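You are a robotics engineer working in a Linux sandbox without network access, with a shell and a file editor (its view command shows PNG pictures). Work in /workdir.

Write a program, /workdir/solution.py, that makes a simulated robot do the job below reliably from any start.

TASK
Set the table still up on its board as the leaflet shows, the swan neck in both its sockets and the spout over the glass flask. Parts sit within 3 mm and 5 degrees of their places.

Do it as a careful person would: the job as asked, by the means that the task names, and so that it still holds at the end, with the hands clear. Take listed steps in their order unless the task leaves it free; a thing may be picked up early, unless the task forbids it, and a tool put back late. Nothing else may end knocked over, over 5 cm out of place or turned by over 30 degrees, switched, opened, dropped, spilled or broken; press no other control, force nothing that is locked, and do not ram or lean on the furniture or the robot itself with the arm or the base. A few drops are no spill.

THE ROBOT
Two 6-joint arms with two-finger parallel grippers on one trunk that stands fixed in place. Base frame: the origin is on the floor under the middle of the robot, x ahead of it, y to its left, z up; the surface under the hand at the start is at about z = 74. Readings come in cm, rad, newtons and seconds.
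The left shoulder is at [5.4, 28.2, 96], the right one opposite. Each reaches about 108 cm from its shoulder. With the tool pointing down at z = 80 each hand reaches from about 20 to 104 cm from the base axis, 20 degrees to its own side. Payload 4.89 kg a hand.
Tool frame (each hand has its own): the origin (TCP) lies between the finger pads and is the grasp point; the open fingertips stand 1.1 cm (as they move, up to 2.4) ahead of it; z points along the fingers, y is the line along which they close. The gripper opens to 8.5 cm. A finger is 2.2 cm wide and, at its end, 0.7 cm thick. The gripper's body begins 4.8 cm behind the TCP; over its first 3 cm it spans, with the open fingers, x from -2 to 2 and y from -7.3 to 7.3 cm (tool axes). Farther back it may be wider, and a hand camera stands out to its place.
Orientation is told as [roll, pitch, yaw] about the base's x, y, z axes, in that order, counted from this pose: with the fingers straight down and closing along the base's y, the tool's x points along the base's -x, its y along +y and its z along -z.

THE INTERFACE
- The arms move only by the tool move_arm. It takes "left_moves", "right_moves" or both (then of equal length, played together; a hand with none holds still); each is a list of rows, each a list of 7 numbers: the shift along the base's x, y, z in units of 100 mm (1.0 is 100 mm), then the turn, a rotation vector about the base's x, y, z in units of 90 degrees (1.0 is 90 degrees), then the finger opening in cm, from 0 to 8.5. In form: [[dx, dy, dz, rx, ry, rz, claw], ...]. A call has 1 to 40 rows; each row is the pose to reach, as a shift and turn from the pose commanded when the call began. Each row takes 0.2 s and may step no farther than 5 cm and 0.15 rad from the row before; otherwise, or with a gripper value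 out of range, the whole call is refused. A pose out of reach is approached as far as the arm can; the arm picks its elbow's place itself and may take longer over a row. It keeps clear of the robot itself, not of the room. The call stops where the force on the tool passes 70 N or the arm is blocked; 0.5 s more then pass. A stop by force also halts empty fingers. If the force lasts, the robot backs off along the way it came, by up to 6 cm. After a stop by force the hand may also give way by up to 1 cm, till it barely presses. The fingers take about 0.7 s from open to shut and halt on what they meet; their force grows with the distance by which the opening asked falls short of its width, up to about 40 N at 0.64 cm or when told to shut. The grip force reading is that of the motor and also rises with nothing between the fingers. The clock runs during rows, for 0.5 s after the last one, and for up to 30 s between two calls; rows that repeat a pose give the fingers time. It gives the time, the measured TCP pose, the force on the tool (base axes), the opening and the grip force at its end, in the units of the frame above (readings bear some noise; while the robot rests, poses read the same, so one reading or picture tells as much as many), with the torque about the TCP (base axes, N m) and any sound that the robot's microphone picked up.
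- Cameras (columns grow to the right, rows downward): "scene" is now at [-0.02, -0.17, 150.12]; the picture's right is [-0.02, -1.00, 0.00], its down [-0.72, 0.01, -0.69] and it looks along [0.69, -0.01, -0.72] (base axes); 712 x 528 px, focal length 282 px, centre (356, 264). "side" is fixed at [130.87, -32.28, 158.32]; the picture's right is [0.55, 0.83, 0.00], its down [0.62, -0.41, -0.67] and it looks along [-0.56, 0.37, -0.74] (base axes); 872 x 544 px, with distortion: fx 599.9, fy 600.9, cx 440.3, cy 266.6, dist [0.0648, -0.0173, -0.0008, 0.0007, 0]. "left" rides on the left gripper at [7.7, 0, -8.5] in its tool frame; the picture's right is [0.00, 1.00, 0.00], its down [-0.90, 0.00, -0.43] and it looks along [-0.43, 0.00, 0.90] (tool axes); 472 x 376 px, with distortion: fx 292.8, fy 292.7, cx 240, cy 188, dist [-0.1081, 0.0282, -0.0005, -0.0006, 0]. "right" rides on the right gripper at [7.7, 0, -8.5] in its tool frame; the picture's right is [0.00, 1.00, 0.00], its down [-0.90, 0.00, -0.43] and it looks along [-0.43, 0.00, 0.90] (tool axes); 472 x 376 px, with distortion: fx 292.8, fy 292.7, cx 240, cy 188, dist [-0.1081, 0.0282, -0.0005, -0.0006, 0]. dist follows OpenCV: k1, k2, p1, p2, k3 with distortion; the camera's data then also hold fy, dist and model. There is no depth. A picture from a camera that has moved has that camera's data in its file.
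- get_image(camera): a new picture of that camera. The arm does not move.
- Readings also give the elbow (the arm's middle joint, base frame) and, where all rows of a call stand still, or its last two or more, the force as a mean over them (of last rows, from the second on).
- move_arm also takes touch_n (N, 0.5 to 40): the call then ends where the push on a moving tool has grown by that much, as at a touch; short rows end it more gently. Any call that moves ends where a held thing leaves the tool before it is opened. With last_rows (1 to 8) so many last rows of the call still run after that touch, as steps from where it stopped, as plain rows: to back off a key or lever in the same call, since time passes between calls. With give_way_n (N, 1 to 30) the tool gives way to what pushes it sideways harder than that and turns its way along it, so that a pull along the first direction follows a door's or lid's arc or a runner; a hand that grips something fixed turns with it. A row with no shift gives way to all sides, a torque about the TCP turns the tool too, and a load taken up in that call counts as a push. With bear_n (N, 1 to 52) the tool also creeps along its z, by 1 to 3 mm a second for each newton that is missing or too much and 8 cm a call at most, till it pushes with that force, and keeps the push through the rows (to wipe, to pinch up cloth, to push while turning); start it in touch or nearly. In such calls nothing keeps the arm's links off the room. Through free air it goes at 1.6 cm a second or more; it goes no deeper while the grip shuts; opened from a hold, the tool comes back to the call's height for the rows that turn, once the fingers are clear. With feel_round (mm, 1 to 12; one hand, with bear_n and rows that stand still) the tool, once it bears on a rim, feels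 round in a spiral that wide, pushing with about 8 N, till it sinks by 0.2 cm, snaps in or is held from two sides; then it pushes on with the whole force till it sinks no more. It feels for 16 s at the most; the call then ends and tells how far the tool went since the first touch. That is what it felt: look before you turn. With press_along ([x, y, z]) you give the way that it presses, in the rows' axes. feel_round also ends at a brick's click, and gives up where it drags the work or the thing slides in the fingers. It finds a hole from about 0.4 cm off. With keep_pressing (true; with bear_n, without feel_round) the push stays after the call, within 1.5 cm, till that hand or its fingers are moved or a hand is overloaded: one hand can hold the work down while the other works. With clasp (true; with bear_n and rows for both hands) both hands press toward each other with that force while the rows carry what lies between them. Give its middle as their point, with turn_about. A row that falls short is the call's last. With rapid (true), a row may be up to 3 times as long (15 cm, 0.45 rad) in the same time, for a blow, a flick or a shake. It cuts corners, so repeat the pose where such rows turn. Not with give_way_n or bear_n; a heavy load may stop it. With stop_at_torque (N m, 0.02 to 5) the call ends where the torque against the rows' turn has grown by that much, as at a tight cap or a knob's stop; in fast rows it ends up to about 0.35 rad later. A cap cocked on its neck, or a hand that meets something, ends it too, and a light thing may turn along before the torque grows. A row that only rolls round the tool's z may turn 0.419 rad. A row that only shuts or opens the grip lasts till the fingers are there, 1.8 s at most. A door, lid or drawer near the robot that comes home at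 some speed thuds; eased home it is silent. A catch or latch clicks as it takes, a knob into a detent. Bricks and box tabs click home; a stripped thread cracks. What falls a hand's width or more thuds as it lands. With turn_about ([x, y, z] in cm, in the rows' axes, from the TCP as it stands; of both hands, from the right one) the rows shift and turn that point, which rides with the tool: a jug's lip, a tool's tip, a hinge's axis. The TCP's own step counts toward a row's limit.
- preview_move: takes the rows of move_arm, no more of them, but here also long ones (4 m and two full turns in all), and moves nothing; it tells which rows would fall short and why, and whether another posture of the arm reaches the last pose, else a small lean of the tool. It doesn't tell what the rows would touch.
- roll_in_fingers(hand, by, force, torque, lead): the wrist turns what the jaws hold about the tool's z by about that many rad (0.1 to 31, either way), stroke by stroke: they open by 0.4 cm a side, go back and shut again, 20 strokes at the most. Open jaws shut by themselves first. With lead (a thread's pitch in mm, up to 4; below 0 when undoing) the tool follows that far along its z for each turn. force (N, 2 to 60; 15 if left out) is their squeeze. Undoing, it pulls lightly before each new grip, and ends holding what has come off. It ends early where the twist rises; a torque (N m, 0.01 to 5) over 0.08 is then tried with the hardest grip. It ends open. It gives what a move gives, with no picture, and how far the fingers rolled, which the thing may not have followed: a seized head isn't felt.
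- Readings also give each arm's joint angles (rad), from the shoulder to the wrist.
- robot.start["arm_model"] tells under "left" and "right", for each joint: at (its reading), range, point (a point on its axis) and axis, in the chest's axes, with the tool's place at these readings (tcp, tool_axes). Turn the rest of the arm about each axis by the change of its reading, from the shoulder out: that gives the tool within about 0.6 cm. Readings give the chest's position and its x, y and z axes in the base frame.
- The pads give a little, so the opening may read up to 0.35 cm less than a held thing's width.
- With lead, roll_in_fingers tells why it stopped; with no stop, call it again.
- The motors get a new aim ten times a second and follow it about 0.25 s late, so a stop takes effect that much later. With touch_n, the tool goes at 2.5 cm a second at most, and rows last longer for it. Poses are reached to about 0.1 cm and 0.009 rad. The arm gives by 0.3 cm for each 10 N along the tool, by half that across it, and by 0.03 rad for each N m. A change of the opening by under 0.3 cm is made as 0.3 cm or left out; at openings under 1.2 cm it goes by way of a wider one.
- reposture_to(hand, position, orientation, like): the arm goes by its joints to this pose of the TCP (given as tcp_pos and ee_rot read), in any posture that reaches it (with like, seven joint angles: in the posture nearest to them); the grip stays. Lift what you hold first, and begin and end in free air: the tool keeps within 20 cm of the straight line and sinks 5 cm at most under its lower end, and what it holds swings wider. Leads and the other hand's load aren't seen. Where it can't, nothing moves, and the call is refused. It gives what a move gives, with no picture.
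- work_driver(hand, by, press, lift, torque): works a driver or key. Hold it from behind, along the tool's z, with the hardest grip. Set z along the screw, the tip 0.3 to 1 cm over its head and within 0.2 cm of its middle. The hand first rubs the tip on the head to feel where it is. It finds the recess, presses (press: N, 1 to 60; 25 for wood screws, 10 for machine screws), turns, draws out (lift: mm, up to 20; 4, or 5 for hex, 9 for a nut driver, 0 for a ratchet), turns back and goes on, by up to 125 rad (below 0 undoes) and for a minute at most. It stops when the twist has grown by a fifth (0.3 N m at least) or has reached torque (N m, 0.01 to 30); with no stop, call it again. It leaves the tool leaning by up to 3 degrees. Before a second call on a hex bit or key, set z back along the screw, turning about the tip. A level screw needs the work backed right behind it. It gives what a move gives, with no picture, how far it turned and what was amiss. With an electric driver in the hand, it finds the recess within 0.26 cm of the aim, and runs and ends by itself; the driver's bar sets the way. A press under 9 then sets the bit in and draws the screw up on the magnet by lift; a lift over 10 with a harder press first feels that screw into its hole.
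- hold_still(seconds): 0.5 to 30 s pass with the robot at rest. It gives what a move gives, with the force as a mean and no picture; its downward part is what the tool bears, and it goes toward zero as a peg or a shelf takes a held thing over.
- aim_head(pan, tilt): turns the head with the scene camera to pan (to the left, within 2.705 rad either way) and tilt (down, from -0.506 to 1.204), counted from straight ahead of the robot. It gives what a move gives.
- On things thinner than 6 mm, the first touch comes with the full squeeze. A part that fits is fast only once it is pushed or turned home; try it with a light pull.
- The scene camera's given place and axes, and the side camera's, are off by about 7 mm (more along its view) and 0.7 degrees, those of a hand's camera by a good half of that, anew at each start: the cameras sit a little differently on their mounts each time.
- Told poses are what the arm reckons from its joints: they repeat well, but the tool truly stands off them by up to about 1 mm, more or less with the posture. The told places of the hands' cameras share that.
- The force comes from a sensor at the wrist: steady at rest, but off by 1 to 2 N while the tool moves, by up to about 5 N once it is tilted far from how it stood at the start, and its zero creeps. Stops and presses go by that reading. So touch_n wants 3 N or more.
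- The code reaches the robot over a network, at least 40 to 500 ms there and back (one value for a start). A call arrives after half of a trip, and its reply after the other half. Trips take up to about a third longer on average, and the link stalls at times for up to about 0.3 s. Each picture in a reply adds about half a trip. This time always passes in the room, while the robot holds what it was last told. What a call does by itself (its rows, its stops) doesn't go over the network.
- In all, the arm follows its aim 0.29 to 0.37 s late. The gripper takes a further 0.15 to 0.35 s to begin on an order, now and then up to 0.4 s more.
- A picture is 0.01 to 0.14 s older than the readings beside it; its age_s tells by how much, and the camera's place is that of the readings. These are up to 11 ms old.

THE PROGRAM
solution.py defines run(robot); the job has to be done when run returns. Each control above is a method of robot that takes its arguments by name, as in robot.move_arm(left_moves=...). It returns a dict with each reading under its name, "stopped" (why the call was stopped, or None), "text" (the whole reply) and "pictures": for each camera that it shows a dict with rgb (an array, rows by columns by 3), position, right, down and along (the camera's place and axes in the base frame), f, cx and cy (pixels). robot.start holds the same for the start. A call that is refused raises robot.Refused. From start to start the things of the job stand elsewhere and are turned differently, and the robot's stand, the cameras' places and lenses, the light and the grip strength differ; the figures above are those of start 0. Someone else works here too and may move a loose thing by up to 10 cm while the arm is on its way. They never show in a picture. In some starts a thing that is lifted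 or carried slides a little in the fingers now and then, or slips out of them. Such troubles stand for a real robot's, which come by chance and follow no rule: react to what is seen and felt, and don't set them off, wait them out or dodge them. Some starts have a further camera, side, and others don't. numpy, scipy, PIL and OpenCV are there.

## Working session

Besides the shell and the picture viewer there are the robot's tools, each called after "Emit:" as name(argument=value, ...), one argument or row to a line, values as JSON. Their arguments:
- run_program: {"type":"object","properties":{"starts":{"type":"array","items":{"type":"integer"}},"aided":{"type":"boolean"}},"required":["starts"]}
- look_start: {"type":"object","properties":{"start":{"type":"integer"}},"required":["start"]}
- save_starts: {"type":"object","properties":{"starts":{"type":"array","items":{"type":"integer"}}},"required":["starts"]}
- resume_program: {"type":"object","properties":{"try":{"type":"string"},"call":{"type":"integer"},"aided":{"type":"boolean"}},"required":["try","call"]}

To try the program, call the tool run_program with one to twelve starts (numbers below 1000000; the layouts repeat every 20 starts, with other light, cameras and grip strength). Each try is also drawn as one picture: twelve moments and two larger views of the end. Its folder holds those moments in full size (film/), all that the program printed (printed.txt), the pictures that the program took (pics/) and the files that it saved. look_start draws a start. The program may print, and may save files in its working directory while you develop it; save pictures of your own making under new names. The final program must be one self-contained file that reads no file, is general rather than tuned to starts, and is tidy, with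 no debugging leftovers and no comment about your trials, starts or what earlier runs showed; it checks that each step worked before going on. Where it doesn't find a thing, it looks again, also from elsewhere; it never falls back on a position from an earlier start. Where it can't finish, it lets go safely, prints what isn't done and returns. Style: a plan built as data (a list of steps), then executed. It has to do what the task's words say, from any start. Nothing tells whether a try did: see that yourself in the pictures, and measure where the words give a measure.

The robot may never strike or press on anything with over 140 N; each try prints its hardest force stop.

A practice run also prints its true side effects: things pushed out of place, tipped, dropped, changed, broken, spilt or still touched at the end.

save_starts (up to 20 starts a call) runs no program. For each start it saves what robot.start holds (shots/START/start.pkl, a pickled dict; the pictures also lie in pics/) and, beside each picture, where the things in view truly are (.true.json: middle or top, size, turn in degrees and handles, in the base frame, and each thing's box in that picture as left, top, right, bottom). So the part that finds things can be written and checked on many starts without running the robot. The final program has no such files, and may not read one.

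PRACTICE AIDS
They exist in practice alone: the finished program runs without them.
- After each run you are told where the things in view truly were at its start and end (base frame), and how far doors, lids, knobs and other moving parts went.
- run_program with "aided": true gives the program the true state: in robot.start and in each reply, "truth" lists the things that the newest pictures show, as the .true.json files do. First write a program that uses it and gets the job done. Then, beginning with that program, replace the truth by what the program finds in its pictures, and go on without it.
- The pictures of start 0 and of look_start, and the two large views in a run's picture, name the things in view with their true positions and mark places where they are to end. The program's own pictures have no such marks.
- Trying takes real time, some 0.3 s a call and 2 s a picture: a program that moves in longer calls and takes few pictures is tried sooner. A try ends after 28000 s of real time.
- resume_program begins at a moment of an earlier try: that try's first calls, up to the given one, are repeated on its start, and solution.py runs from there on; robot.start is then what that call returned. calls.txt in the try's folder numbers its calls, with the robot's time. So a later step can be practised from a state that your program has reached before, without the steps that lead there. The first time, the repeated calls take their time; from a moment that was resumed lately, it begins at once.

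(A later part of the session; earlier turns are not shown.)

View /workdir/dev/a.png

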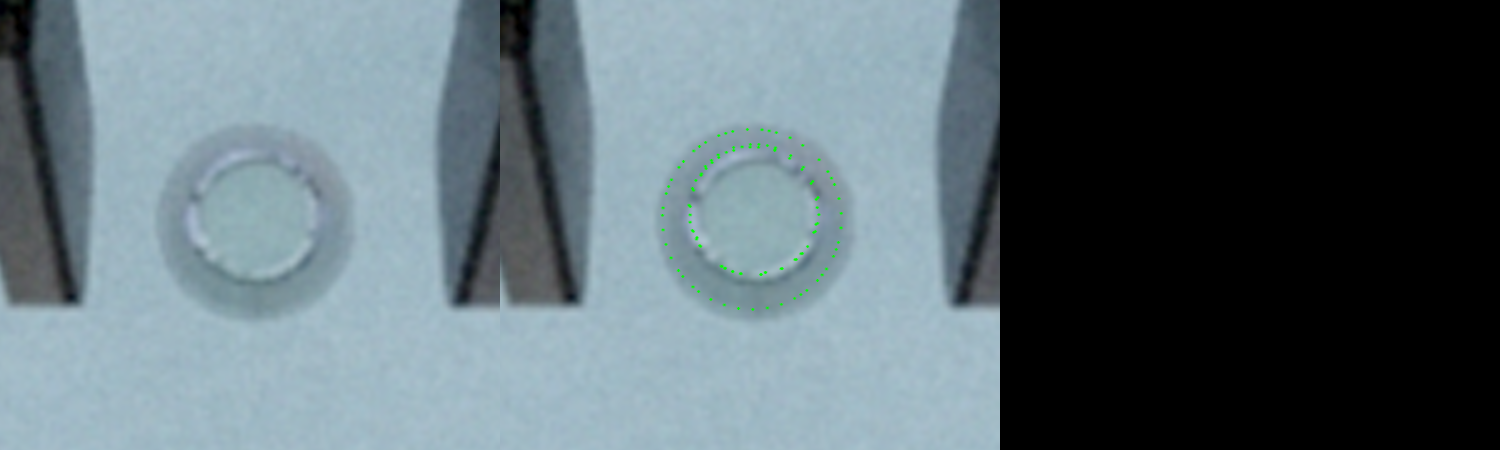

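```bash
cd /workdir && wc -l src/*.py dev/*.py && cat src/a_geom.py src/b_shape.py src/c_things.py
```

```text
    69 src/a_geom.py
   161 src/b_shape.py
   133 src/c_things.py
   171 src/d_view.py
   209 src/d_wfind.py
   123 src/e_arm.py
   153 src/f_route.py
   262 src/g_job.py
     2 dev/all.py
    66 dev/ba.py
    37 dev/base.py
    34 dev/col.py
    17 dev/det.py
    12 dev/det2.py
    27 dev/det3.py
    78 dev/hooks.py
    16 dev/load.py
    80 dev/meas.py
     7 dev/meas2.py
    84 dev/meas3.py
    40 dev/models0.py
     9 dev/mont.py
    26 dev/ov.py
    22 dev/plan.py
    15 dev/scan.py
    11 dev/show.py
    18 dev/side.py
  1316 dev/sol_v1_hooks.py
    18 dev/survey_run.py
    11 dev/tab.py
  3227 total
import itertools
from collections import namedtuple
from functools import cached_property, lru_cache

import cv2
import numpy as np
from scipy import ndimage
from scipy.interpolate import PchipInterpolator
from scipy.linalg import block_diag
from scipy.spatial import cKDTree
from scipy.spatial.transform import Rotation

# Lengths are in cm, angles in rad. A pose is a 4 x 4 matrix.

TABLE_Z = 74.0
UP = np.array([0.0, 0.0, 1.0])
HANDS = ("left", "right")


def pose(place=(0, 0, 0), turn=(0, 0, 0)):
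    frame = np.eye(4)
    frame[:3, :3] = Rotation.from_rotvec(turn).as_matrix()
    frame[:3, 3] = place
    return frame


def spun(angle):
    return pose(turn=UP * angle)


def raised(frame, height):
    return pose(UP * height) @ frame


def inverse(frame):
    back = np.eye(4)
    back[:3, :3] = frame[:3, :3].T
    back[:3, 3] = -frame[:3, :3].T @ frame[:3, 3]
    return back


def carry(frame, points):
    return np.asarray(points, float) @ frame[:3, :3].T + frame[:3, 3]


def unit(vectors):
    return vectors / np.maximum(np.linalg.norm(vectors, axis=-1, keepdims=True), 1e-9)


def turn_between(first, second):
    return Rotation.from_matrix(second[:3, :3] @ first[:3, :3].T).as_rotvec()


def yaw_of(frame):
    return np.arctan2(frame[1, 0], frame[0, 0])


def lean_of(frame):
    return np.arccos(np.clip(frame[2, 2], -1, 1))


def wrapped(angle, period=2 * np.pi):
    return (angle + period / 2) % period - period / 2


def gap_xy(first, second):
    return np.linalg.norm(first[:2, 3] - second[:2, 3])


# ---------------------------------------------------------------- shapes

GRAIN = 0.16
SECTION_CELL = 0.02
TABLE, METAL, IRON, WOOD, GLASS, PAPER, UNSEEN = range(7)


def count(length, least=2):
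    return max(least, int(length / GRAIN + 1.63))


def spline(knots, least):
    """Evenly spaced points on a smooth curve through the knots, and its directions there."""
    knots = np.array(knots, float)
    way = np.r_[0, np.cumsum(np.linalg.norm(np.diff(knots, axis=0), axis=1))]
    curve, marks = PchipInterpolator(way, knots), np.linspace(0, way[-1], count(way[-1], least))
    return curve(marks), unit(curve(marks, 1))


def bent(corners, radius):
    """A path through the corners with its bends rounded."""
    corners = np.array(corners, float)
    path = [corners[0]]
    for before, corner, after in zip(corners, corners[1:], corners[2:]):
        start, end = corner + unit(before - corner) * radius, corner + unit(after - corner) * radius
        path.append((path[-1] + start) / 2)
        path += [(1 - t) ** 2 * start + 2 * t * (1 - t) * corner + t * t * end for t in np.linspace(0, 1, 7)]
    return path + [(path[-1] + corners[-1]) / 2, corners[-1]]


def thinned(points, cell):
    """Indices of one point in each cell of a grid."""
    cells = np.floor(points / cell).astype(np.int64)
    return np.unique(cells @ 4099 ** np.arange(points.shape[1]), return_index=True)[1]


def ray_spans(points, eye, low, high):
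    """Where the rays from points to eye enter and leave a box."""
    ways = unit(eye - points) + 1e-12
    a, b = (low - points) / ways, (high - points) / ways
    near = np.maximum(np.minimum(a, b).max(1), 0)
    far = np.minimum(np.maximum(a, b).min(1), np.linalg.norm(eye - points, axis=1))
    return near, far


class Shape:
    """A rigid thing: points on its skin, its sharp edges, and solids that block the view."""

    def __init__(self):
        self.patches, self.creases, self.solids = [], [], []

    def patch(self, points, normals, stuff):
        self.patches.append((points, np.broadcast_to(normals, points.shape), stuff))

    def crease(self, points, along, away, stuff):
        self.creases.append((points, 0 * points + along, 0 * points + away, np.full(len(points), stuff)))

    def lathe(self, stuff, *runs, at=(0, 0, 0)):
        """Turns a profile about z. Its runs of (r, z) go anticlockwise and meet at sharp edges."""
        curves = [spline(run, 3 * len(run) - 4) for run in runs]
        profile = np.concatenate([line for line, _ in curves])
        (reach, top), bottom = profile.max(0), profile[:, 1].min()
        angles = np.linspace(0, 2 * np.pi, count(2 * np.pi * reach, 33))
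        out = np.stack([np.cos(angles), np.sin(angles), 0 * angles], -1)
        corners = {}
        for run, (line, ahead) in zip(runs, curves):
            normal = ahead[:, ::-1] * [1, -1]
            self.patch(at + line[:, None, :1] * out + line[:, None, 1:] * UP,
                       normal[:, None, :1] * out + normal[:, None, 1:] * UP, stuff)
            for end in (0, -1):
                corners.setdefault(tuple(run[end]), []).append(normal[end])
        for (r, z), normals in corners.items():
            if r > 0 and len(normals) > 1 and normals[0] @ normals[1] < 0.9:
                away = unit(normals[0] + normals[1])
                self.crease(at + r * out + z * UP, np.cross(UP, out), away[0] * out + away[1] * UP, stuff)
        cells = np.round((profile - [0, bottom]) / SECTION_CELL).astype(np.int32)
        section = cv2.fillPoly(np.zeros(cells.max(0)[::-1] + 2, np.uint8), [cells], 1)

        def inside(spots):
            local = spots - at
            radii = np.minimum(np.hypot(local[..., 0], local[..., 1]) / SECTION_CELL + 0.5, section.shape[1] - 1)
            return section[((local[..., 2] - bottom) / SECTION_CELL).astype(int), radii.astype(int)] > 0

        if stuff not in (GLASS, UNSEEN):
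            self.solids.append((np.add(at, (-reach, -reach, bottom)), np.add(at, (reach, reach, top)), inside))
        return self

    def faceted(self, stuff, *corners, at=(0, 0, 0)):
        return self.lathe(stuff, *zip(corners, corners[1:]), at=at)

    def hoop(self, stuff, radius, thickness, at):
        angles = np.linspace(-np.pi / 2, 1.5 * np.pi - 0.01, 13)
        return self.lathe(stuff, np.c_[radius + thickness * np.cos(angles), thickness * np.sin(angles)], at=at)

    def tube(self, stuff, radius, path, side=(0, 1, 0)):
        """A round bar along a flat path; side is the normal of the path's plane."""
        line, ahead = spline(path, 2 * len(path))
        angles = np.linspace(0, 2 * np.pi, 25)[:, None]
        normals = np.cos(angles) * np.cross(ahead, side)[:, None] + np.sin(angles) * side
        self.patch(line[:, None] + radius * normals, normals, stuff)
        tree = cKDTree(line)
        self.solids.append((line.min(0) - radius, line.max(0) + radius,
                            lambda spots: tree.query(spots, distance_upper_bound=radius)[0] < radius))
        return self

    def block(self, stuff, low, high):
        ends, axes = np.array([low, high], float), np.eye(3)
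        marks = [np.linspace(a, b, count((b - a) * 0.6))[:, None] for a, b in zip(low, high)]
        for (i, j, k), a in itertools.product(((0, 1, 2), (1, 2, 0), (2, 0, 1)), (0, 1)):
            face = (marks[j] * axes[j])[:, None] + marks[k] * axes[k] + ends[a, i] * axes[i]
            self.patch(face, (2 * a - 1) * axes[i], stuff)
            for b in (0, 1):
                line = marks[k] * axes[k] + ends[a, i] * axes[i] + ends[b, j] * axes[j]
                away = unit((2 * a - 1) * axes[i] + (2 * b - 1) * axes[j])
                self.crease(line, axes[k], away, stuff)
        self.solids.append((ends[0], ends[1], None))
        return self

    def done(self):
        pairs, first = [], 0
        for points, _, _ in self.patches:
            index = first + np.arange(points[..., 0].size).reshape(points.shape[:2])
            first += index.size
            pairs += [np.c_[index[1:].ravel(), index[:-1].ravel()], np.c_[index[:, 1:].ravel(), index[:, :-1].ravel()]]
        self.pairs = np.concatenate(pairs)
        self.points = np.concatenate([points.reshape(-1, 3) for points, _, _ in self.patches])
        self.normals = np.concatenate([normals.reshape(-1, 3) for _, normals, _ in self.patches])
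        self.stuff = np.concatenate([np.full(points[..., 0].size, stuff) for points, _, stuff in self.patches])
        self.sharp = [np.concatenate(column) for column in zip(*self.creases)]
        self.middle = (self.points.min(0) + self.points.max(0)) / 2
        self.radius = np.linalg.norm(self.points - self.middle, axis=1).max()
        self.fine = thinned(self.points, 0.22)
        self.sparse = thinned(np.c_[self.points, self.normals * 0.3], 0.45)
        few = self.points[self.sparse]
        self.weights = 1 / cKDTree(few).query_ball_point(few, 2.0, return_length=True)
        return self

    def edges(self, eye):
        """Points on the outline and sharp edges as seen from eye, with their directions, outward sides and stuffs."""
        facing = np.einsum("ij,ij->i", self.normals, eye - self.points)
        a, b = self.pairs[(facing[self.pairs[:, 0]] > 0) != (facing[self.pairs[:, 1]] > 0)].T
        share = (facing[a] / (facing[a] - facing[b]))[:, None]
        points = self.points[a] + share * (self.points[b] - self.points[a])
        normals = unit(self.normals[a] + share * (self.normals[b] - self.normals[a]))
        smooth = points, unit(np.cross(normals, eye - points)), normals, self.stuff[a]
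        return [np.concatenate(pair) for pair in zip(smooth, self.sharp)]

    def hides(self, points, eye):
        hidden = np.zeros(len(points), bool)
        for low, high, inside in self.solids:
            near, far = ray_spans(points, eye, low, high)
            passing = np.flatnonzero((far > near) & ~hidden)
            if inside is None:
                hidden[passing] = True
            elif len(passing):
                way = np.minimum(near[passing, None] + np.arange(0, (far - near)[passing].max(), 0.1), far[passing, None])
                spots = points[passing, None] + way[..., None] * unit(eye - points[passing])[:, None]
                hidden[passing] = inside(spots).any(1)
        return hidden




# ---------------------------------------------------------------- the things of the job

LEGS = [(4.5 * np.cos(a), 4.5 * np.sin(a), 0) for a in np.radians([90, 210, 330])]
NECK_ENDS = ((-6.5, 0, 4.7), (6.5, 0, 0))
NECK_RUN = ((-6.49, 0, 9.25), (6.49, 0, 5.13))


def burner_shape():
    return Shape().faceted(METAL, (0, 0), (2.21, 0), (2.21, 1.87), (1.5, 2.46), (0.61, 2.55), (0.61, 2.98),
                           (0.37, 2.98), (0.37, 3.4), (0, 3.4))


def trivet_shape():
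    shape = Shape().faceted(IRON, (4.01, 3.48), (4.96, 3.48), (4.96, 4.4), (4.01, 4.4), (4.01, 3.48))
    for leg in LEGS:
        shape.faceted(IRON, (0, 0), (0.26, 0), (0.26, 3.48), at=leg)
    return shape


def boiler_shape():
    return Shape().lathe(
        METAL, [(0, 0), (3.3, 0)],
        [(3.3, 0), (4.33, 0.5), (4.72, 1.1), (5.01, 2), (4.95, 2.9), (4.65, 3.7), (4.11, 4.5), (2.91, 5.48)],
        [(2.91, 5.48), (2.91, 7)], [(2.91, 7), (2.63, 7)], [(2.63, 7), (2.63, 5.4)],
        [(2.63, 5.4), (2.16, 5.4), (2.26, 5), (4.5, 2.5), (3, 0.3), (0, 0.3)])


def sieve_shape():
    return Shape().lathe(METAL, [(0, 0), (2.4, 0), (2.5, 0.18), (2.4, 0.37), (0.23, 0.37)],
                         [(0.23, 0.37), (0.23, 1.8)], [(0.23, 1.8), (0.66, 2.19)], [(0.66, 2.19), (0.66, 3.29)],
                         [(0.66, 3.29), (0, 3.5)])


def column_shape():
    return Shape().faceted(METAL, (2.2, 0), (2.43, 0), (2.43, 1.04), (2.89, 1.04), (2.89, 5), (2.56, 5),
                           (2.56, 1.35), (2.2, 1.35), (2.2, 0))


def dome_shape():
    shape = Shape().lathe(
        METAL, [(0, 0), (2.46, 0)], [(2.46, 0), (2.46, 1)],
        [(2.46, 1), (2.91, 1.2), (3.38, 1.8), (3.43, 2.4), (3.09, 3), (2.57, 3.6), (1.09, 4.26), (0, 4.26)])
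    return shape.faceted(METAL, (1.14, 4.26), (1.09, 4.26), (1.09, 5.8), (0.77, 5.8), (0.59, 5.5), (0.59, 4.2))


def flask_shape():
    shape = Shape().faceted(GLASS, (0, 0), (1.95, 0), (1.95, 2.32), (1.18, 4.09))
    return shape.faceted(UNSEEN, (1.18, 4.09), (1.21, 4.09), (1.21, 4.69), (1.18, 4.69), (1.18, 4.1))


def cooler_shape():
    shape = Shape().faceted(METAL, (0, 0), (2.83, 0), (2.83, 7.63), (2.52, 7.63), (2.52, 0.3), (0, 0.3))
    shape.faceted(METAL, (1.06, 6.5), (1.06, 8.92), (0.77, 8.92), (0.58, 8.62), (0.58, 6.5))
    return shape.tube(METAL, 0.34, bent([(2.8, 0, 1.49), (5.94, 0, 1.27), (5.94, 0, 0.4)], 0.3))


def neck_shape():
    high, low = (np.add(end, 1.5 * UP) for end in NECK_ENDS)
    shape = Shape().tube(METAL, 0.49, bent([high, *NECK_RUN, low], 1.56))
    for end in NECK_ENDS:
        shape.faceted(METAL, (0, 0), (0.45, 0), (0.45, 1.2), (0.9, 1.2), (0.9, 1.44), (0.49, 1.75), (0, 1.75), at=end)
    return shape


def rest_shape():
    shape = Shape().block(WOOD, (-8.7, -2.8, 0), (8.7, 2.8, 1.03))
    for x, top in ((-6.5, 7.2), (6.5, 2.46)):
        shape.faceted(WOOD, (0, 1.03), (1.36, 1.03), (1.36, top), (0, top), at=(x, 0, 0))
    return shape


def board_shape():
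    shape = Shape().block(WOOD, (-14.5, -6.5, 0), (14.5, 6.5, 1.56))
    shape.hoop(METAL, 2.41, 0.18, (-8, 0, 1.82)).hoop(METAL, 2.23, 0.18, (11, 0, 1.82))
    for leg in LEGS:
        shape.lathe(METAL, [(0.34, 1.56), (0.8, 1.56)], [(0.8, 1.56), (0.8, 2.35)],
                    [(0.8, 2.35), (0.54, 2.35), (0.34, 2.15), (0.34, 1.57)], at=np.add(leg, (-8, 0, 0)))
    shape.faceted(WOOD, (0, 1.56), (2.61, 1.56), (2.61, 2.25), (1.44, 3.04), (1.44, 6.3), (3.28, 7.1), (3.28, 7.75),
                  (0, 7.75), at=(5, 0, 0))
    shape.faceted(METAL, (3.28, 7.75), (3.28, 8.18), (2.95, 8.18), (2.95, 7.75), (2.92, 7.75), at=(5, 0, 0))
    for side in (-1, 1):
        tine = [(8.7, side * 0.68, 7.3), (8.7, side * 0.68, 9.45), (8.7, side * 1.03, 10.2)]
        shape.tube(METAL, 0.13, bent(tine, 0.2), (1, 0, 0))
    return shape


def leaflet_shape():
    """The sheet leans back from its foot line, with bare table before it and its stand behind it."""
    foot, slope = np.array([0, -9.65, 0]), np.array([0, 0.454, 0.891])
    across, up = np.linspace(-21, 21, 43)[:, None, None] * [1, 0, 0], np.linspace(0, 29.7, 31)[:, None]
    shape = Shape()
    shape.patch(foot + across + up * slope, np.cross([1, 0, 0], slope), PAPER)
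    for side in (-1, 1):
        shape.crease(foot + [21 * side, 0, 0] + up * slope, slope, (side, 0, 0), PAPER)
        shape.crease(foot + across[:, 0] + up[-1] * slope * (side > 0), (1, 0, 0), side * slope, PAPER)
    shape.patch(foot + across - up[1:11] * [0, 0.4, 0], UP, TABLE)
    for share in np.linspace(0.1, 0.8, 8):
        shape.patch(foot + 0.75 * across + up * slope * (1 - share) + [0, 19.3 * share, 0], UP, UNSEEN)
    return shape


# A grip closes along the y axis of its frame, on that frame's origin, with the fingertips
# `depth` beyond it. `fold` is how often a thing looks the same in a full turn (0: it is round).
Kind = namedtuple("Kind", "build fold width depth grips")


def upright_grips(height, azimuths=(0,), radius=0.0):
    return [spun(azimuth) @ pose((0, radius, height)) @ spun(flip)
            for azimuth in np.radians(azimuths) for flip in ((0, np.pi) if radius else (0,))]


def neck_grips():
    high, low = np.array(NECK_RUN)
    return [pose(high + share * (low - high)) @ spun(flip) for share in (0.47, 0.35, 0.6) for flip in (0, np.pi)]


KINDS = {
    "board": Kind(board_shape, 1, 0, 0, []),
    "leaflet": Kind(leaflet_shape, 1, 0, 0, []),
    "rest": Kind(rest_shape, 1, 0, 0, []),
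    "burner": Kind(burner_shape, 0, 4.4, 0.55, upright_grips(1.45)),
    "trivet": Kind(trivet_shape, 3, 1.0, 1.7, upright_grips(3.95, range(0, 120, 15), 4.5)),
    "boiler": Kind(boiler_shape, 0, 5.8, 0.75, upright_grips(6.5)),
    "sieve": Kind(sieve_shape, 0, 1.3, 0.8, upright_grips(2.85)),
    "column": Kind(column_shape, 0, 5.8, 1.5, upright_grips(3.6)),
    "dome": Kind(dome_shape, 0, 2.2, 0.8, upright_grips(5.3)),
    "flask": Kind(flask_shape, 0, 2.4, 0.5, upright_grips(4.4)),
    "cooler": Kind(cooler_shape, 1, 5.7, 1.6, upright_grips(5.8, range(0, 360, 15))),
    "neck": Kind(neck_shape, 1, 1.0, 1.5, neck_grips()),
}
SHAPES = {name: kind.build().done() for name, kind in KINDS.items()}
```

```bash
cd /workdir && cat src/d_view.py src/d_wfind.py
```

```text
# ---------------------------------------------------------------- pictures

MID_TABLE = np.array(list(itertools.product(range(54, 86), range(-48, 49), [TABLE_Z])))


def ramp(values, zero, one):
    return np.clip((values - zero) / (one - zero), 0, 1)


def sample(image, pixels):
    pixels = pixels.astype(np.float32)
    return cv2.remap(image, pixels[..., 0], pixels[..., 1], cv2.INTER_LINEAR, borderMode=cv2.BORDER_REPLICATE)


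def finger_tip(opening):
    """How far the fingertips stand ahead of the TCP."""
    return np.sqrt(5.7 ** 2 - (opening / 2 - 0.6) ** 2) - 3.28


@lru_cache(maxsize=64)
def finger_bars(opening):
    """The fingers and their links as bars: each one's frame in the tool, its half sizes, its half width at its end."""
    tip, half = finger_tip(opening), opening / 2
    inner, outer = (half + 0.75, tip - 4.45), (half + 2.55, tip - 5.1)
    swing = np.arcsin((half - 0.6) / 5.7) - 0.58
    crank = (3.06 + 3.17 * np.cos(swing), -8.35 - 3.17 * np.sin(swing))
    links = [((half + 0.35, tip - 0.35), (half + 0.35, tip - 3.5), 0.35, 1.1, 1.1),
             ((half + 0.95, tip - 1.7), (half + 0.95, tip - 4.4), 0.35, 0.7, 0.7),
             (inner, outer, 0.4, 0.8, 0.8), (outer, crank, 0.5, 1.1, 1.3), (inner, (1.3, -7.75), 0.5, 1.3, 2.1)]
    bars = []
    for (start, end, thick, wide, flare), side in itertools.product(links, (-1, 1)):
        (y, z), (run, rise) = np.add(start, end) / 2, np.subtract(end, start)
        frame = pose((0, side * y, z), (np.arctan2(rise, side * run), 0, 0))
        bars.append((frame, np.array([wide, np.hypot(run, rise) / 2 + 0.35, thick]), flare))
    return bars


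class Camera:
    """What is known of a camera: its true pose in its told frame, and how the table's paint looks to it."""

    def __init__(self):
        self.mount = np.eye(4)
        self.certainty = np.diag(np.repeat([0.45, 0.008], 3) ** -2.0)
        self.paint = None


class View:
    """One picture with its camera, and the hand that carries it, if any."""

    def __init__(self, picture, camera, tool=None, opening=8.5):
        axes = np.stack([picture["right"], picture["down"], picture["along"]], 1)
        self.told = pose(picture["position"], Rotation.from_matrix(axes).as_rotvec())
        self.camera, self.tool, self.opening = camera, tool, opening
        self.focal = np.array([picture["f"], picture.get("fy", picture["f"])])
        self.centre = np.array([picture["cx"], picture["cy"]])
        self.lens = np.array(picture.get("dist", np.zeros(5)), float)
        self.rgb = np.asarray(picture["rgb"])[..., :3]
        self.size = np.array(self.rgb.shape[1::-1])
        r, g, b = np.moveaxis(np.log(cv2.GaussianBlur(self.rgb.astype(np.float32), (0, 0), 0.6) + 25), 2, 0)
        self.tones = np.dstack([(r + 2 * g + b) / 4, (r - b) * 0.9, (g - (r + b) / 2) * 1.2])

    @property
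    def frame(self):
        return self.told @ self.camera.mount

    @cached_property
    def stuffs(self):
        """For each pixel how much it looks like each stuff; the last layer is 0 where the hand hides the room."""
        small = cv2.resize(self.tones, None, fx=0.25, fy=0.25, interpolation=cv2.INTER_AREA)
        free = ~self.behind_fingers(self.points_at(np.indices(small.shape[1::-1]).T.reshape(-1, 2) * 4 + 1.5, 40))
        if self.camera.paint is None:
            pixels = self.project(MID_TABLE[~self.behind_fingers(MID_TABLE)])
            self.camera.paint = np.median(sample(self.tones, pixels[None, self.within(pixels)])[0], 0)
        tones, paint = small.reshape(-1, 3)[free], self.camera.paint
        for width in (0.08, 0.05):
            alike = tones[(np.abs(tones - paint) < np.array([8, 1, 0.5]) * width).all(1)]
            paint = np.median(alike, 0) if len(alike) > 500 else paint
        self.camera.paint = (self.camera.paint + paint) / 2
        light, warm, green = np.moveaxis(self.tones - paint, 2, 0)
        wood = ramp(warm, 0.2, 0.35) * ramp(warm, 0.9, 0.7) * ramp(green, 0.05, 0) * ramp(light, -1.3, -0.9)
        glass = ramp(green, 0.04, 0.1) * ramp(warm, 0.16, 0.06)
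        paper = ramp(green, -0.02, -0.05) * ramp(warm, 0.04, 0.1) * ramp(warm, 0.42, 0.3) * ramp(light, -0.9, -0.6)
        metal = np.maximum(ramp(warm, 0.15, 0.4) * (1 - 0.45 * wood), 0.7 * ramp(light, -1.1, -1.5))
        iron = ramp(light, -0.45, -0.8) * ramp(warm, 0.35, 0.2)
        table = ramp(warm, 0.25, 0.1) * ramp(light, -0.95, -0.55) * (1 - glass) * (1 - paper)
        free = cv2.resize(free.reshape(small.shape[:2]).astype(np.float32), tuple(self.size))
        return (np.dstack([table, metal, iron, wood, glass, paper, 1 + 0 * table]) * free[..., None]).astype(np.float32)

    def project(self, points):
        local = carry(inverse(self.frame), points)
        flat = np.clip(local[..., :2] / np.maximum(local[..., 2:], 0.1), -3, 3)
        x, y = flat[..., 0], flat[..., 1]
        k1, k2, p1, p2, k3 = self.lens
        rr = np.minimum(x * x + y * y, 2.0)
        gain = 1 + rr * (k1 + rr * (k2 + rr * k3))
        curved = np.stack([x * gain + 2 * p1 * x * y + p2 * (rr + 2 * x * x),
                           y * gain + 2 * p2 * x * y + p1 * (rr + 2 * y * y)], -1)
        return curved * self.focal + self.centre

    def points_at(self, pixels, depth):
        flat = cv2.undistortPoints(((pixels - self.centre) / self.focal)[:, None], np.eye(3), self.lens)[:, 0]
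        return carry(self.frame, depth * np.c_[flat, np.ones(len(flat))])

    def within(self, pixels, margin=0):
        return ((pixels >= margin) & (pixels <= self.size - 1 - margin)).all(-1)

    def behind_fingers(self, points):
        hidden = np.zeros(len(points), bool)
        if self.tool is not None:
            for frame, size, _ in finger_bars(round(self.opening, 1)):
                back = inverse(self.tool @ frame)
                near, far = ray_spans(carry(back, points), carry(back, self.frame[:3, 3]), -size - 0.08, size + 0.08)
                hidden |= far > near
        return hidden

    def shows(self, points, things):
        """Which points are hidden neither by the hand nor by the things."""
        eye = self.frame[:3, 3]
        seen = ~self.behind_fingers(points)
        for name, frame in things.items():
            back, shape = inverse(frame), SHAPES[name]
            local, local_eye = carry(back, points), carry(back, eye)
            off_ray = np.linalg.norm(np.cross(shape.middle - local_eye, unit(local - local_eye)), axis=1)
            asked = seen & (off_ray < shape.radius)
            if asked.any():
                seen[asked] = ~shape.hides(local[asked], local_eye)
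        return seen

    def edges(self, name, things, reach):
        """Pairs the visible edge points of one of the things with edges in the picture.

        Gives the points, their outward normals in the picture, how far out the picture's edge lies
        and how much to trust it; None where too little is in view.
        """
        shape, frame = SHAPES[name], things[name]
        middle = carry(frame, shape.middle)
        extent = shape.radius * self.focal[0] / np.linalg.norm(middle - self.frame[:3, 3])
        if not self.within(self.project(middle), -1.5 * extent):
            return None
        points, along, away, stuff = shape.edges(carry(inverse(frame), self.frame[:3, 3]))
        points, along, away = carry(frame, points), along @ frame[:3, :3].T, away @ frame[:3, :3].T
        pixels = self.project(points)
        keep = np.flatnonzero(self.within(pixels, 4))
        keep = keep[thinned(np.c_[pixels[keep], points[keep] @ self.frame[:3, 2] * 6], 2 + reach / 2)]
        keep = keep[self.shows(points[keep] + 0.06 * away[keep], things)]
        if len(keep) < 12:
            return None
        points, pixels = points[keep], pixels[keep]
        normals = unit(self.project(points + 0.01 * along[keep]) - pixels)[:, ::-1] * [1, -1]
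        normals[((self.project(points + 0.01 * away[keep]) - pixels) * normals).sum(1) < 0] *= -1
        return points, normals, *self.nearest_edges(pixels, normals, stuff[keep], reach)

    def nearest_edges(self, pixels, normals, stuff, reach):
        span = int(np.ceil(reach * 1.5)) + 1
        steps = np.arange(-span - 0.5, span + 0.75, 0.5)
        lines = pixels[:, None] + steps[:, None] * normals[:, None]
        sideways = normals[:, None, ::-1] * [1, -1]
        tones = sum(sample(self.tones, lines + side * sideways) for side in (-1.3, 0, 1.3)) / 3
        strength = np.linalg.norm(tones[:, 2:] - tones[:, :-2], axis=-1)
        before, here, after, steps = strength[:, :-2], strength[:, 1:-1], strength[:, 2:], steps[2:-2]
        own = sample(self.stuffs, lines)[np.arange(len(lines)), :, stuff]
        fading = np.where(stuff[:, None] == UNSEEN, 0, own[:, :-4] - own[:, 4:])
        sense = ramp(fading, -0.35, -0.1)
        merit = np.sqrt(here) * ((here > before) & (here >= after)) * np.exp(-0.5 * (steps / reach) ** 2)
        merit *= (0.15 + sense) * (1 + np.clip(fading, 0, 0.5))
        best = np.arange(len(pixels)), merit.argmax(1)
        bend = np.minimum(before[best] - 2 * here[best] + after[best], -1e-6)
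        offsets = steps[best[1]] + np.clip(0.25 * (before[best] - after[best]) / bend, -0.5, 0.5)
        return offsets, ramp(here[best], 0.015, 0.085) * (merit[best] > 0) * (0.2 + 0.8 * sense[best])


# ---------------------------------------------------------------- finding and measuring

CELL = 0.5
LEVEL = 1.5
WIDE, CLOSE = (9, 7, 5, 4, 3, 3, 2, 1.5), (5, 4, 3, 2, 1.5, 1.5)

# How a thing may differ from its guess: spreads of three shifts and three turns in the anchor's frame.
Leeway = namedtuple("Leeway", "anchor spreads")


def standing(name, frame, shift=2.0, turn=0.3, height=0.02, lean=0.0):
    turn = 0.0 if KINDS[name].fold == 0 and lean_of(frame) < 0.3 else turn
    return Leeway(pose(frame[:3, 3]), np.array([shift, shift, height, lean, lean, turn]))


def twist_rows(frame, points, gradients):
    """How the pixel offsets change as the points are shifted and turned in the given frame."""
    return np.c_[gradients @ frame[:3, :3], np.cross(points - frame[:3, 3], gradients) @ frame[:3, :3]]


def fit(views, things, leeways, reaches=WIDE, learn=False):
    """Lays the edges of the things with a leeway on those in the views. Gives their poses.

    With learn, the cameras' mounts are corrected along with them.
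    """
    cameras = list({id(view.camera): view.camera for view in views}.values()) if learn else []
    slots = {key: slice(6 * index, 6 * index + 6) for index, key in enumerate([*leeways, *cameras])}
    scales = np.concatenate([leeway.spreads for leeway in leeways.values()] + [np.ones(6)] * len(cameras))
    prior = block_diag(np.eye(6 * len(leeways)), *[camera.certainty for camera in cameras])
    state, placed, mounts = np.zeros(len(scales)), dict(things), [camera.mount for camera in cameras]
    for reach in reaches:
        normal, pull = prior.copy(), -prior @ state
        for view, name in itertools.product(views, leeways):
            if not (paired := view.edges(name, placed, reach)):
                continue
            points, normals, offsets, trust = paired
            pixels = view.project(points)
            weights = 0.2 * trust / (1 + (2 * offsets / reach) ** 2) ** 2
            gradients = np.stack([((view.project(points + 1e-3 * axis) - pixels) * normals).sum(1) * 1e3
                                  for axis in np.eye(3)], 1)
            rows = np.zeros((len(points), len(state)))
            rows[:, slots[name]] = twist_rows(placed[name] @ inverse(things[name]) @ leeways[name].anchor,
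                                              points, gradients)
            if learn:
                rows[:, slots[view.camera]] = -twist_rows(view.frame, points, gradients)
            rows *= scales
            normal += rows.T @ (rows * weights[:, None])
            pull += rows.T @ (weights * offsets)
        state += np.linalg.solve(normal, pull)
        moves = {key: pose(*np.split((state * scales)[slot], 2)) for key, slot in slots.items()}
        for name, (anchor, _) in leeways.items():
            placed[name] = anchor @ moves[name] @ inverse(anchor) @ things[name]
        for camera, mount in zip(cameras, mounts):
            camera.mount = mount @ moves[camera]
    for camera in cameras:
        doubt = np.linalg.inv(normal)[slots[camera], slots[camera]]
        camera.certainty = np.linalg.inv(doubt + np.diag(np.repeat([0.01, 0.0003], 3) ** 2))
    return {name: placed[name] for name in leeways}


class Match(namedtuple("Match", "frame edges inside outside points")):
    """How well views bear out a thing at a pose, and how many of its edge points they show."""

    @property
    def score(self):
        return self.edges * ramp(self.inside, -0.3, 0.7) * ramp(self.outside, 0.2, 0.9)

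    @property
    def evidence(self):
        return (self.edges - 0.4) * self.points


def match(views, things, name):
    shape, frame = SHAPES[name], things[name]
    index = shape.sparse[shape.stuff[shape.sparse] != UNSEEN]
    index = index[::1 + len(index) // 300]
    skin, outward = carry(frame, (shape.points + 0.1 * shape.normals)[index]), shape.normals[index] @ frame[:3, :3].T
    edges, inside, outside = [np.zeros(0)], [np.zeros(0)], [np.zeros(0)]
    for view in views:
        if not (paired := view.edges(name, things, 1.5)):
            continue
        points, normals, offsets, trust = paired
        edges.append(np.sqrt(trust) * np.exp(-0.5 * (offsets / 0.9) ** 2))
        seen = view.within(view.project(skin)) & ((outward * unit(view.frame[:3, 3] - skin)).sum(1) > 0.35)
        seen[seen] = view.shows(skin[seen], things)
        columns, rows = np.round(view.project(skin[seen])).astype(int).T
        inside.append(view.stuffs[rows, columns, shape.stuff[index[seen]]])
        beyond = view.project(points) + 2.5 * normals
        beyond = beyond[view.shows(view.points_at(beyond, 100), things)]
        if len(beyond):
            outside.append(1 - sample(view.stuffs, beyond[None])[0, :, shape.stuff[0]])
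    edges, inside, outside = map(np.concatenate, (edges, inside, outside))
    return Match(frame, edges.sum() / (len(edges) + 5), inside.sum() / (len(inside) + 2),
                 (outside.sum() + 2) / (len(outside) + 2), len(edges))


def best_views(views, point, most):
    """The views that show a point from nearest, with the hand out of the way."""
    ring = point + 3 * np.array([[1, 0, 0], [-1, 0, 0], [0, 1, 0], [0, -1, 0], [0, 0, 1]])
    merits = [(view.within(view.project(ring)) & ~view.behind_fingers(ring)).mean() ** 2
              / np.linalg.norm(view.frame[:3, 3] - point) for view in views]
    return [views[index] for index in np.argsort(merits)[::-1][:most] if merits[index] > 0]


class Chart:
    """What the views show above each spot of the table, level by level."""

    def __init__(self, views, low=(25, -75), high=(130, 75)):
        self.views, self.levels = views, {}
        self.spots = np.stack(np.meshgrid(*[np.arange(a, b, CELL) for a, b in zip(low, high)], [TABLE_Z],
                                          indexing="ij"), -1)[:, :, 0]

    def level(self, index):
        if index not in self.levels:
            total = np.zeros((*self.spots.shape[:2], UNSEEN + 1), np.float32)
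            for view in self.views:
                pixels = view.project(self.spots + UP * index * LEVEL)
                total += sample(view.stuffs, pixels) * view.within(pixels)[..., None]
            self.levels[index] = np.moveaxis(total / (total[..., -1:] + 0.15), 2, 0).copy()
        return self.levels[index]

    def table(self):
        """The table top's lowest and highest x and y."""
        labels, _ = ndimage.label(ndimage.binary_opening(self.level(0)[TABLE] > 0.5, iterations=3))
        top = labels == 1 + np.bincount(labels.ravel(), minlength=2)[1:].argmax()
        ends = []
        for mask, marks in ((top.T, self.spots[:, 0, 0]), (top, self.spots[0, :, 1])):
            runs = np.array([marks[row][[0, -1]] for row in mask if row.sum() > 40] or [marks[[0, -1]]])
            ends.append((np.percentile(runs[:, 0], 35), np.percentile(runs[:, 1], 65)))
        return np.array(ends).T

    def votes(self, name, stance):
        """For each spot, how much it looks as if the thing stood there with bare table round it."""
        shape = SHAPES[name]
        points, stuff = carry(stance, shape.points[shape.sparse]), shape.stuff[shape.sparse]
        half = int(np.abs(points[:, :2]).max() / CELL) + 7
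        cells = np.round(points[:, :2] / CELL).astype(int) + half
        levels = np.round(points[:, 2] / LEVEL).astype(int)
        voting = (stuff != UNSEEN) & ((shape.normals[shape.sparse] @ stance[2, :3]) > -0.5)
        weights = shape.weights * voting / (shape.weights @ voting)
        inside = 0
        for level, kind in set(zip(levels[voting], stuff[voting])):
            kernel, chosen = np.zeros((2 * half + 1,) * 2, np.float32), (levels == level) & (stuff == kind)
            np.add.at(kernel, tuple(cells[chosen].T), weights[chosen])
            inside = inside + cv2.filter2D(self.level(level)[kind], -1, kernel, borderType=cv2.BORDER_CONSTANT)
        if TABLE in stuff:
            return inside
        bare = np.ones((2 * half + 1,) * 2, bool)
        bare[tuple(cells[voting].T)] = False
        distance = ndimage.distance_transform_edt(ndimage.binary_opening(bare, iterations=2, border_value=1)) * CELL
        ring = ((distance > 0.6) & (distance < 2.2)).astype(np.float32)
        around = cv2.filter2D(self.level(0)[TABLE], -1, ring / ring.sum(), borderType=cv2.BORDER_CONSTANT)
        return inside * (0.15 + around)

    def guesses(self, name, stance=np.eye(4), turns=None):
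        """Spots where a thing may stand in the given way, best first, each as its likeliest poses."""
        if turns is None:
            fold = KINDS[name].fold if lean_of(stance) < 0.3 else 1
            turns = np.radians(np.arange(0, 360 / fold, 5 if SHAPES[name].radius > 9 else 10) if fold else [0])
        stances = [spun(turn) @ stance for turn in turns]
        votes = np.stack([self.votes(name, turned) for turned in stances])
        best = votes.max(0)
        peaks = np.argwhere((best == ndimage.maximum_filter(best, 9)) & (best > max(0.5 * best.max(), 0.08)))
        for row, column in peaks[np.argsort(-best[tuple(peaks.T)])]:
            window = np.s_[max(row - 2, 0):row + 3, max(column - 2, 0):column + 3]
            near, spots = votes[:, window[0], window[1]].reshape(len(turns), -1), self.spots[window].reshape(-1, 3)
            tops = near.max(1)
            ways = np.flatnonzero((tops == ndimage.maximum_filter(tops, 5, mode="wrap")) & (tops > 0.85 * tops.max()))
            yield [pose(spots[near[way].argmax()]) @ stances[way] for way in ways[np.argsort(-tops[ways])][:5]]


def settled(views, things, name, guesses, reaches=WIDE):
    """The best match of a thing on the table, fitted from each of the guesses."""
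    views, matches = best_views(views, carry(guesses[0], SHAPES[name].middle), 4), []
    for guess in guesses:
        placed = {**things, name: guess}
        placed.update(fit(views, placed, {name: standing(name, guess)}, reaches))
        matches.append(match(views, placed, name))
    return max(matches, key=lambda found: found.evidence)


def skin_of(things, fine=False):
    skins = [carry(frame, SHAPES[name].points[SHAPES[name].fine if fine else SHAPES[name].sparse])
             for name, frame in things.items()]
    return np.concatenate([np.zeros((0, 3)), *skins])


def overlaps(name, frame, things):
    """Whether a thing at this pose would share its footprint with one of the things."""
    others = skin_of(things)
    gaps, _ = cKDTree(others[others[:, 2] > TABLE_Z + 0.1, :2]).query(skin_of({name: frame})[:, :2])
    return (gaps < 0.5).mean() > 0.2


def identify(chart, things, names, stances=lambda name: [np.eye(4)], least=0.22):
    """Finds the named things among the spots that the known things leave free; surest first."""
    options = []
    for name in names:
        for stance in stances(name):
            spots = (poses for poses in itertools.islice(chart.guesses(name, stance), 25)
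                     if not overlaps(name, poses[0], things))
            options += [(name, settled(chart.views, things, name, poses)) for poses in itertools.islice(spots, 5)]
    found = {}
    for name, option in sorted(options, key=lambda pair: -pair[1].score):
        if name not in found and option.score > least and not overlaps(name, option.frame, {**things, **found}):
            found[name] = option.frame
    return found
```

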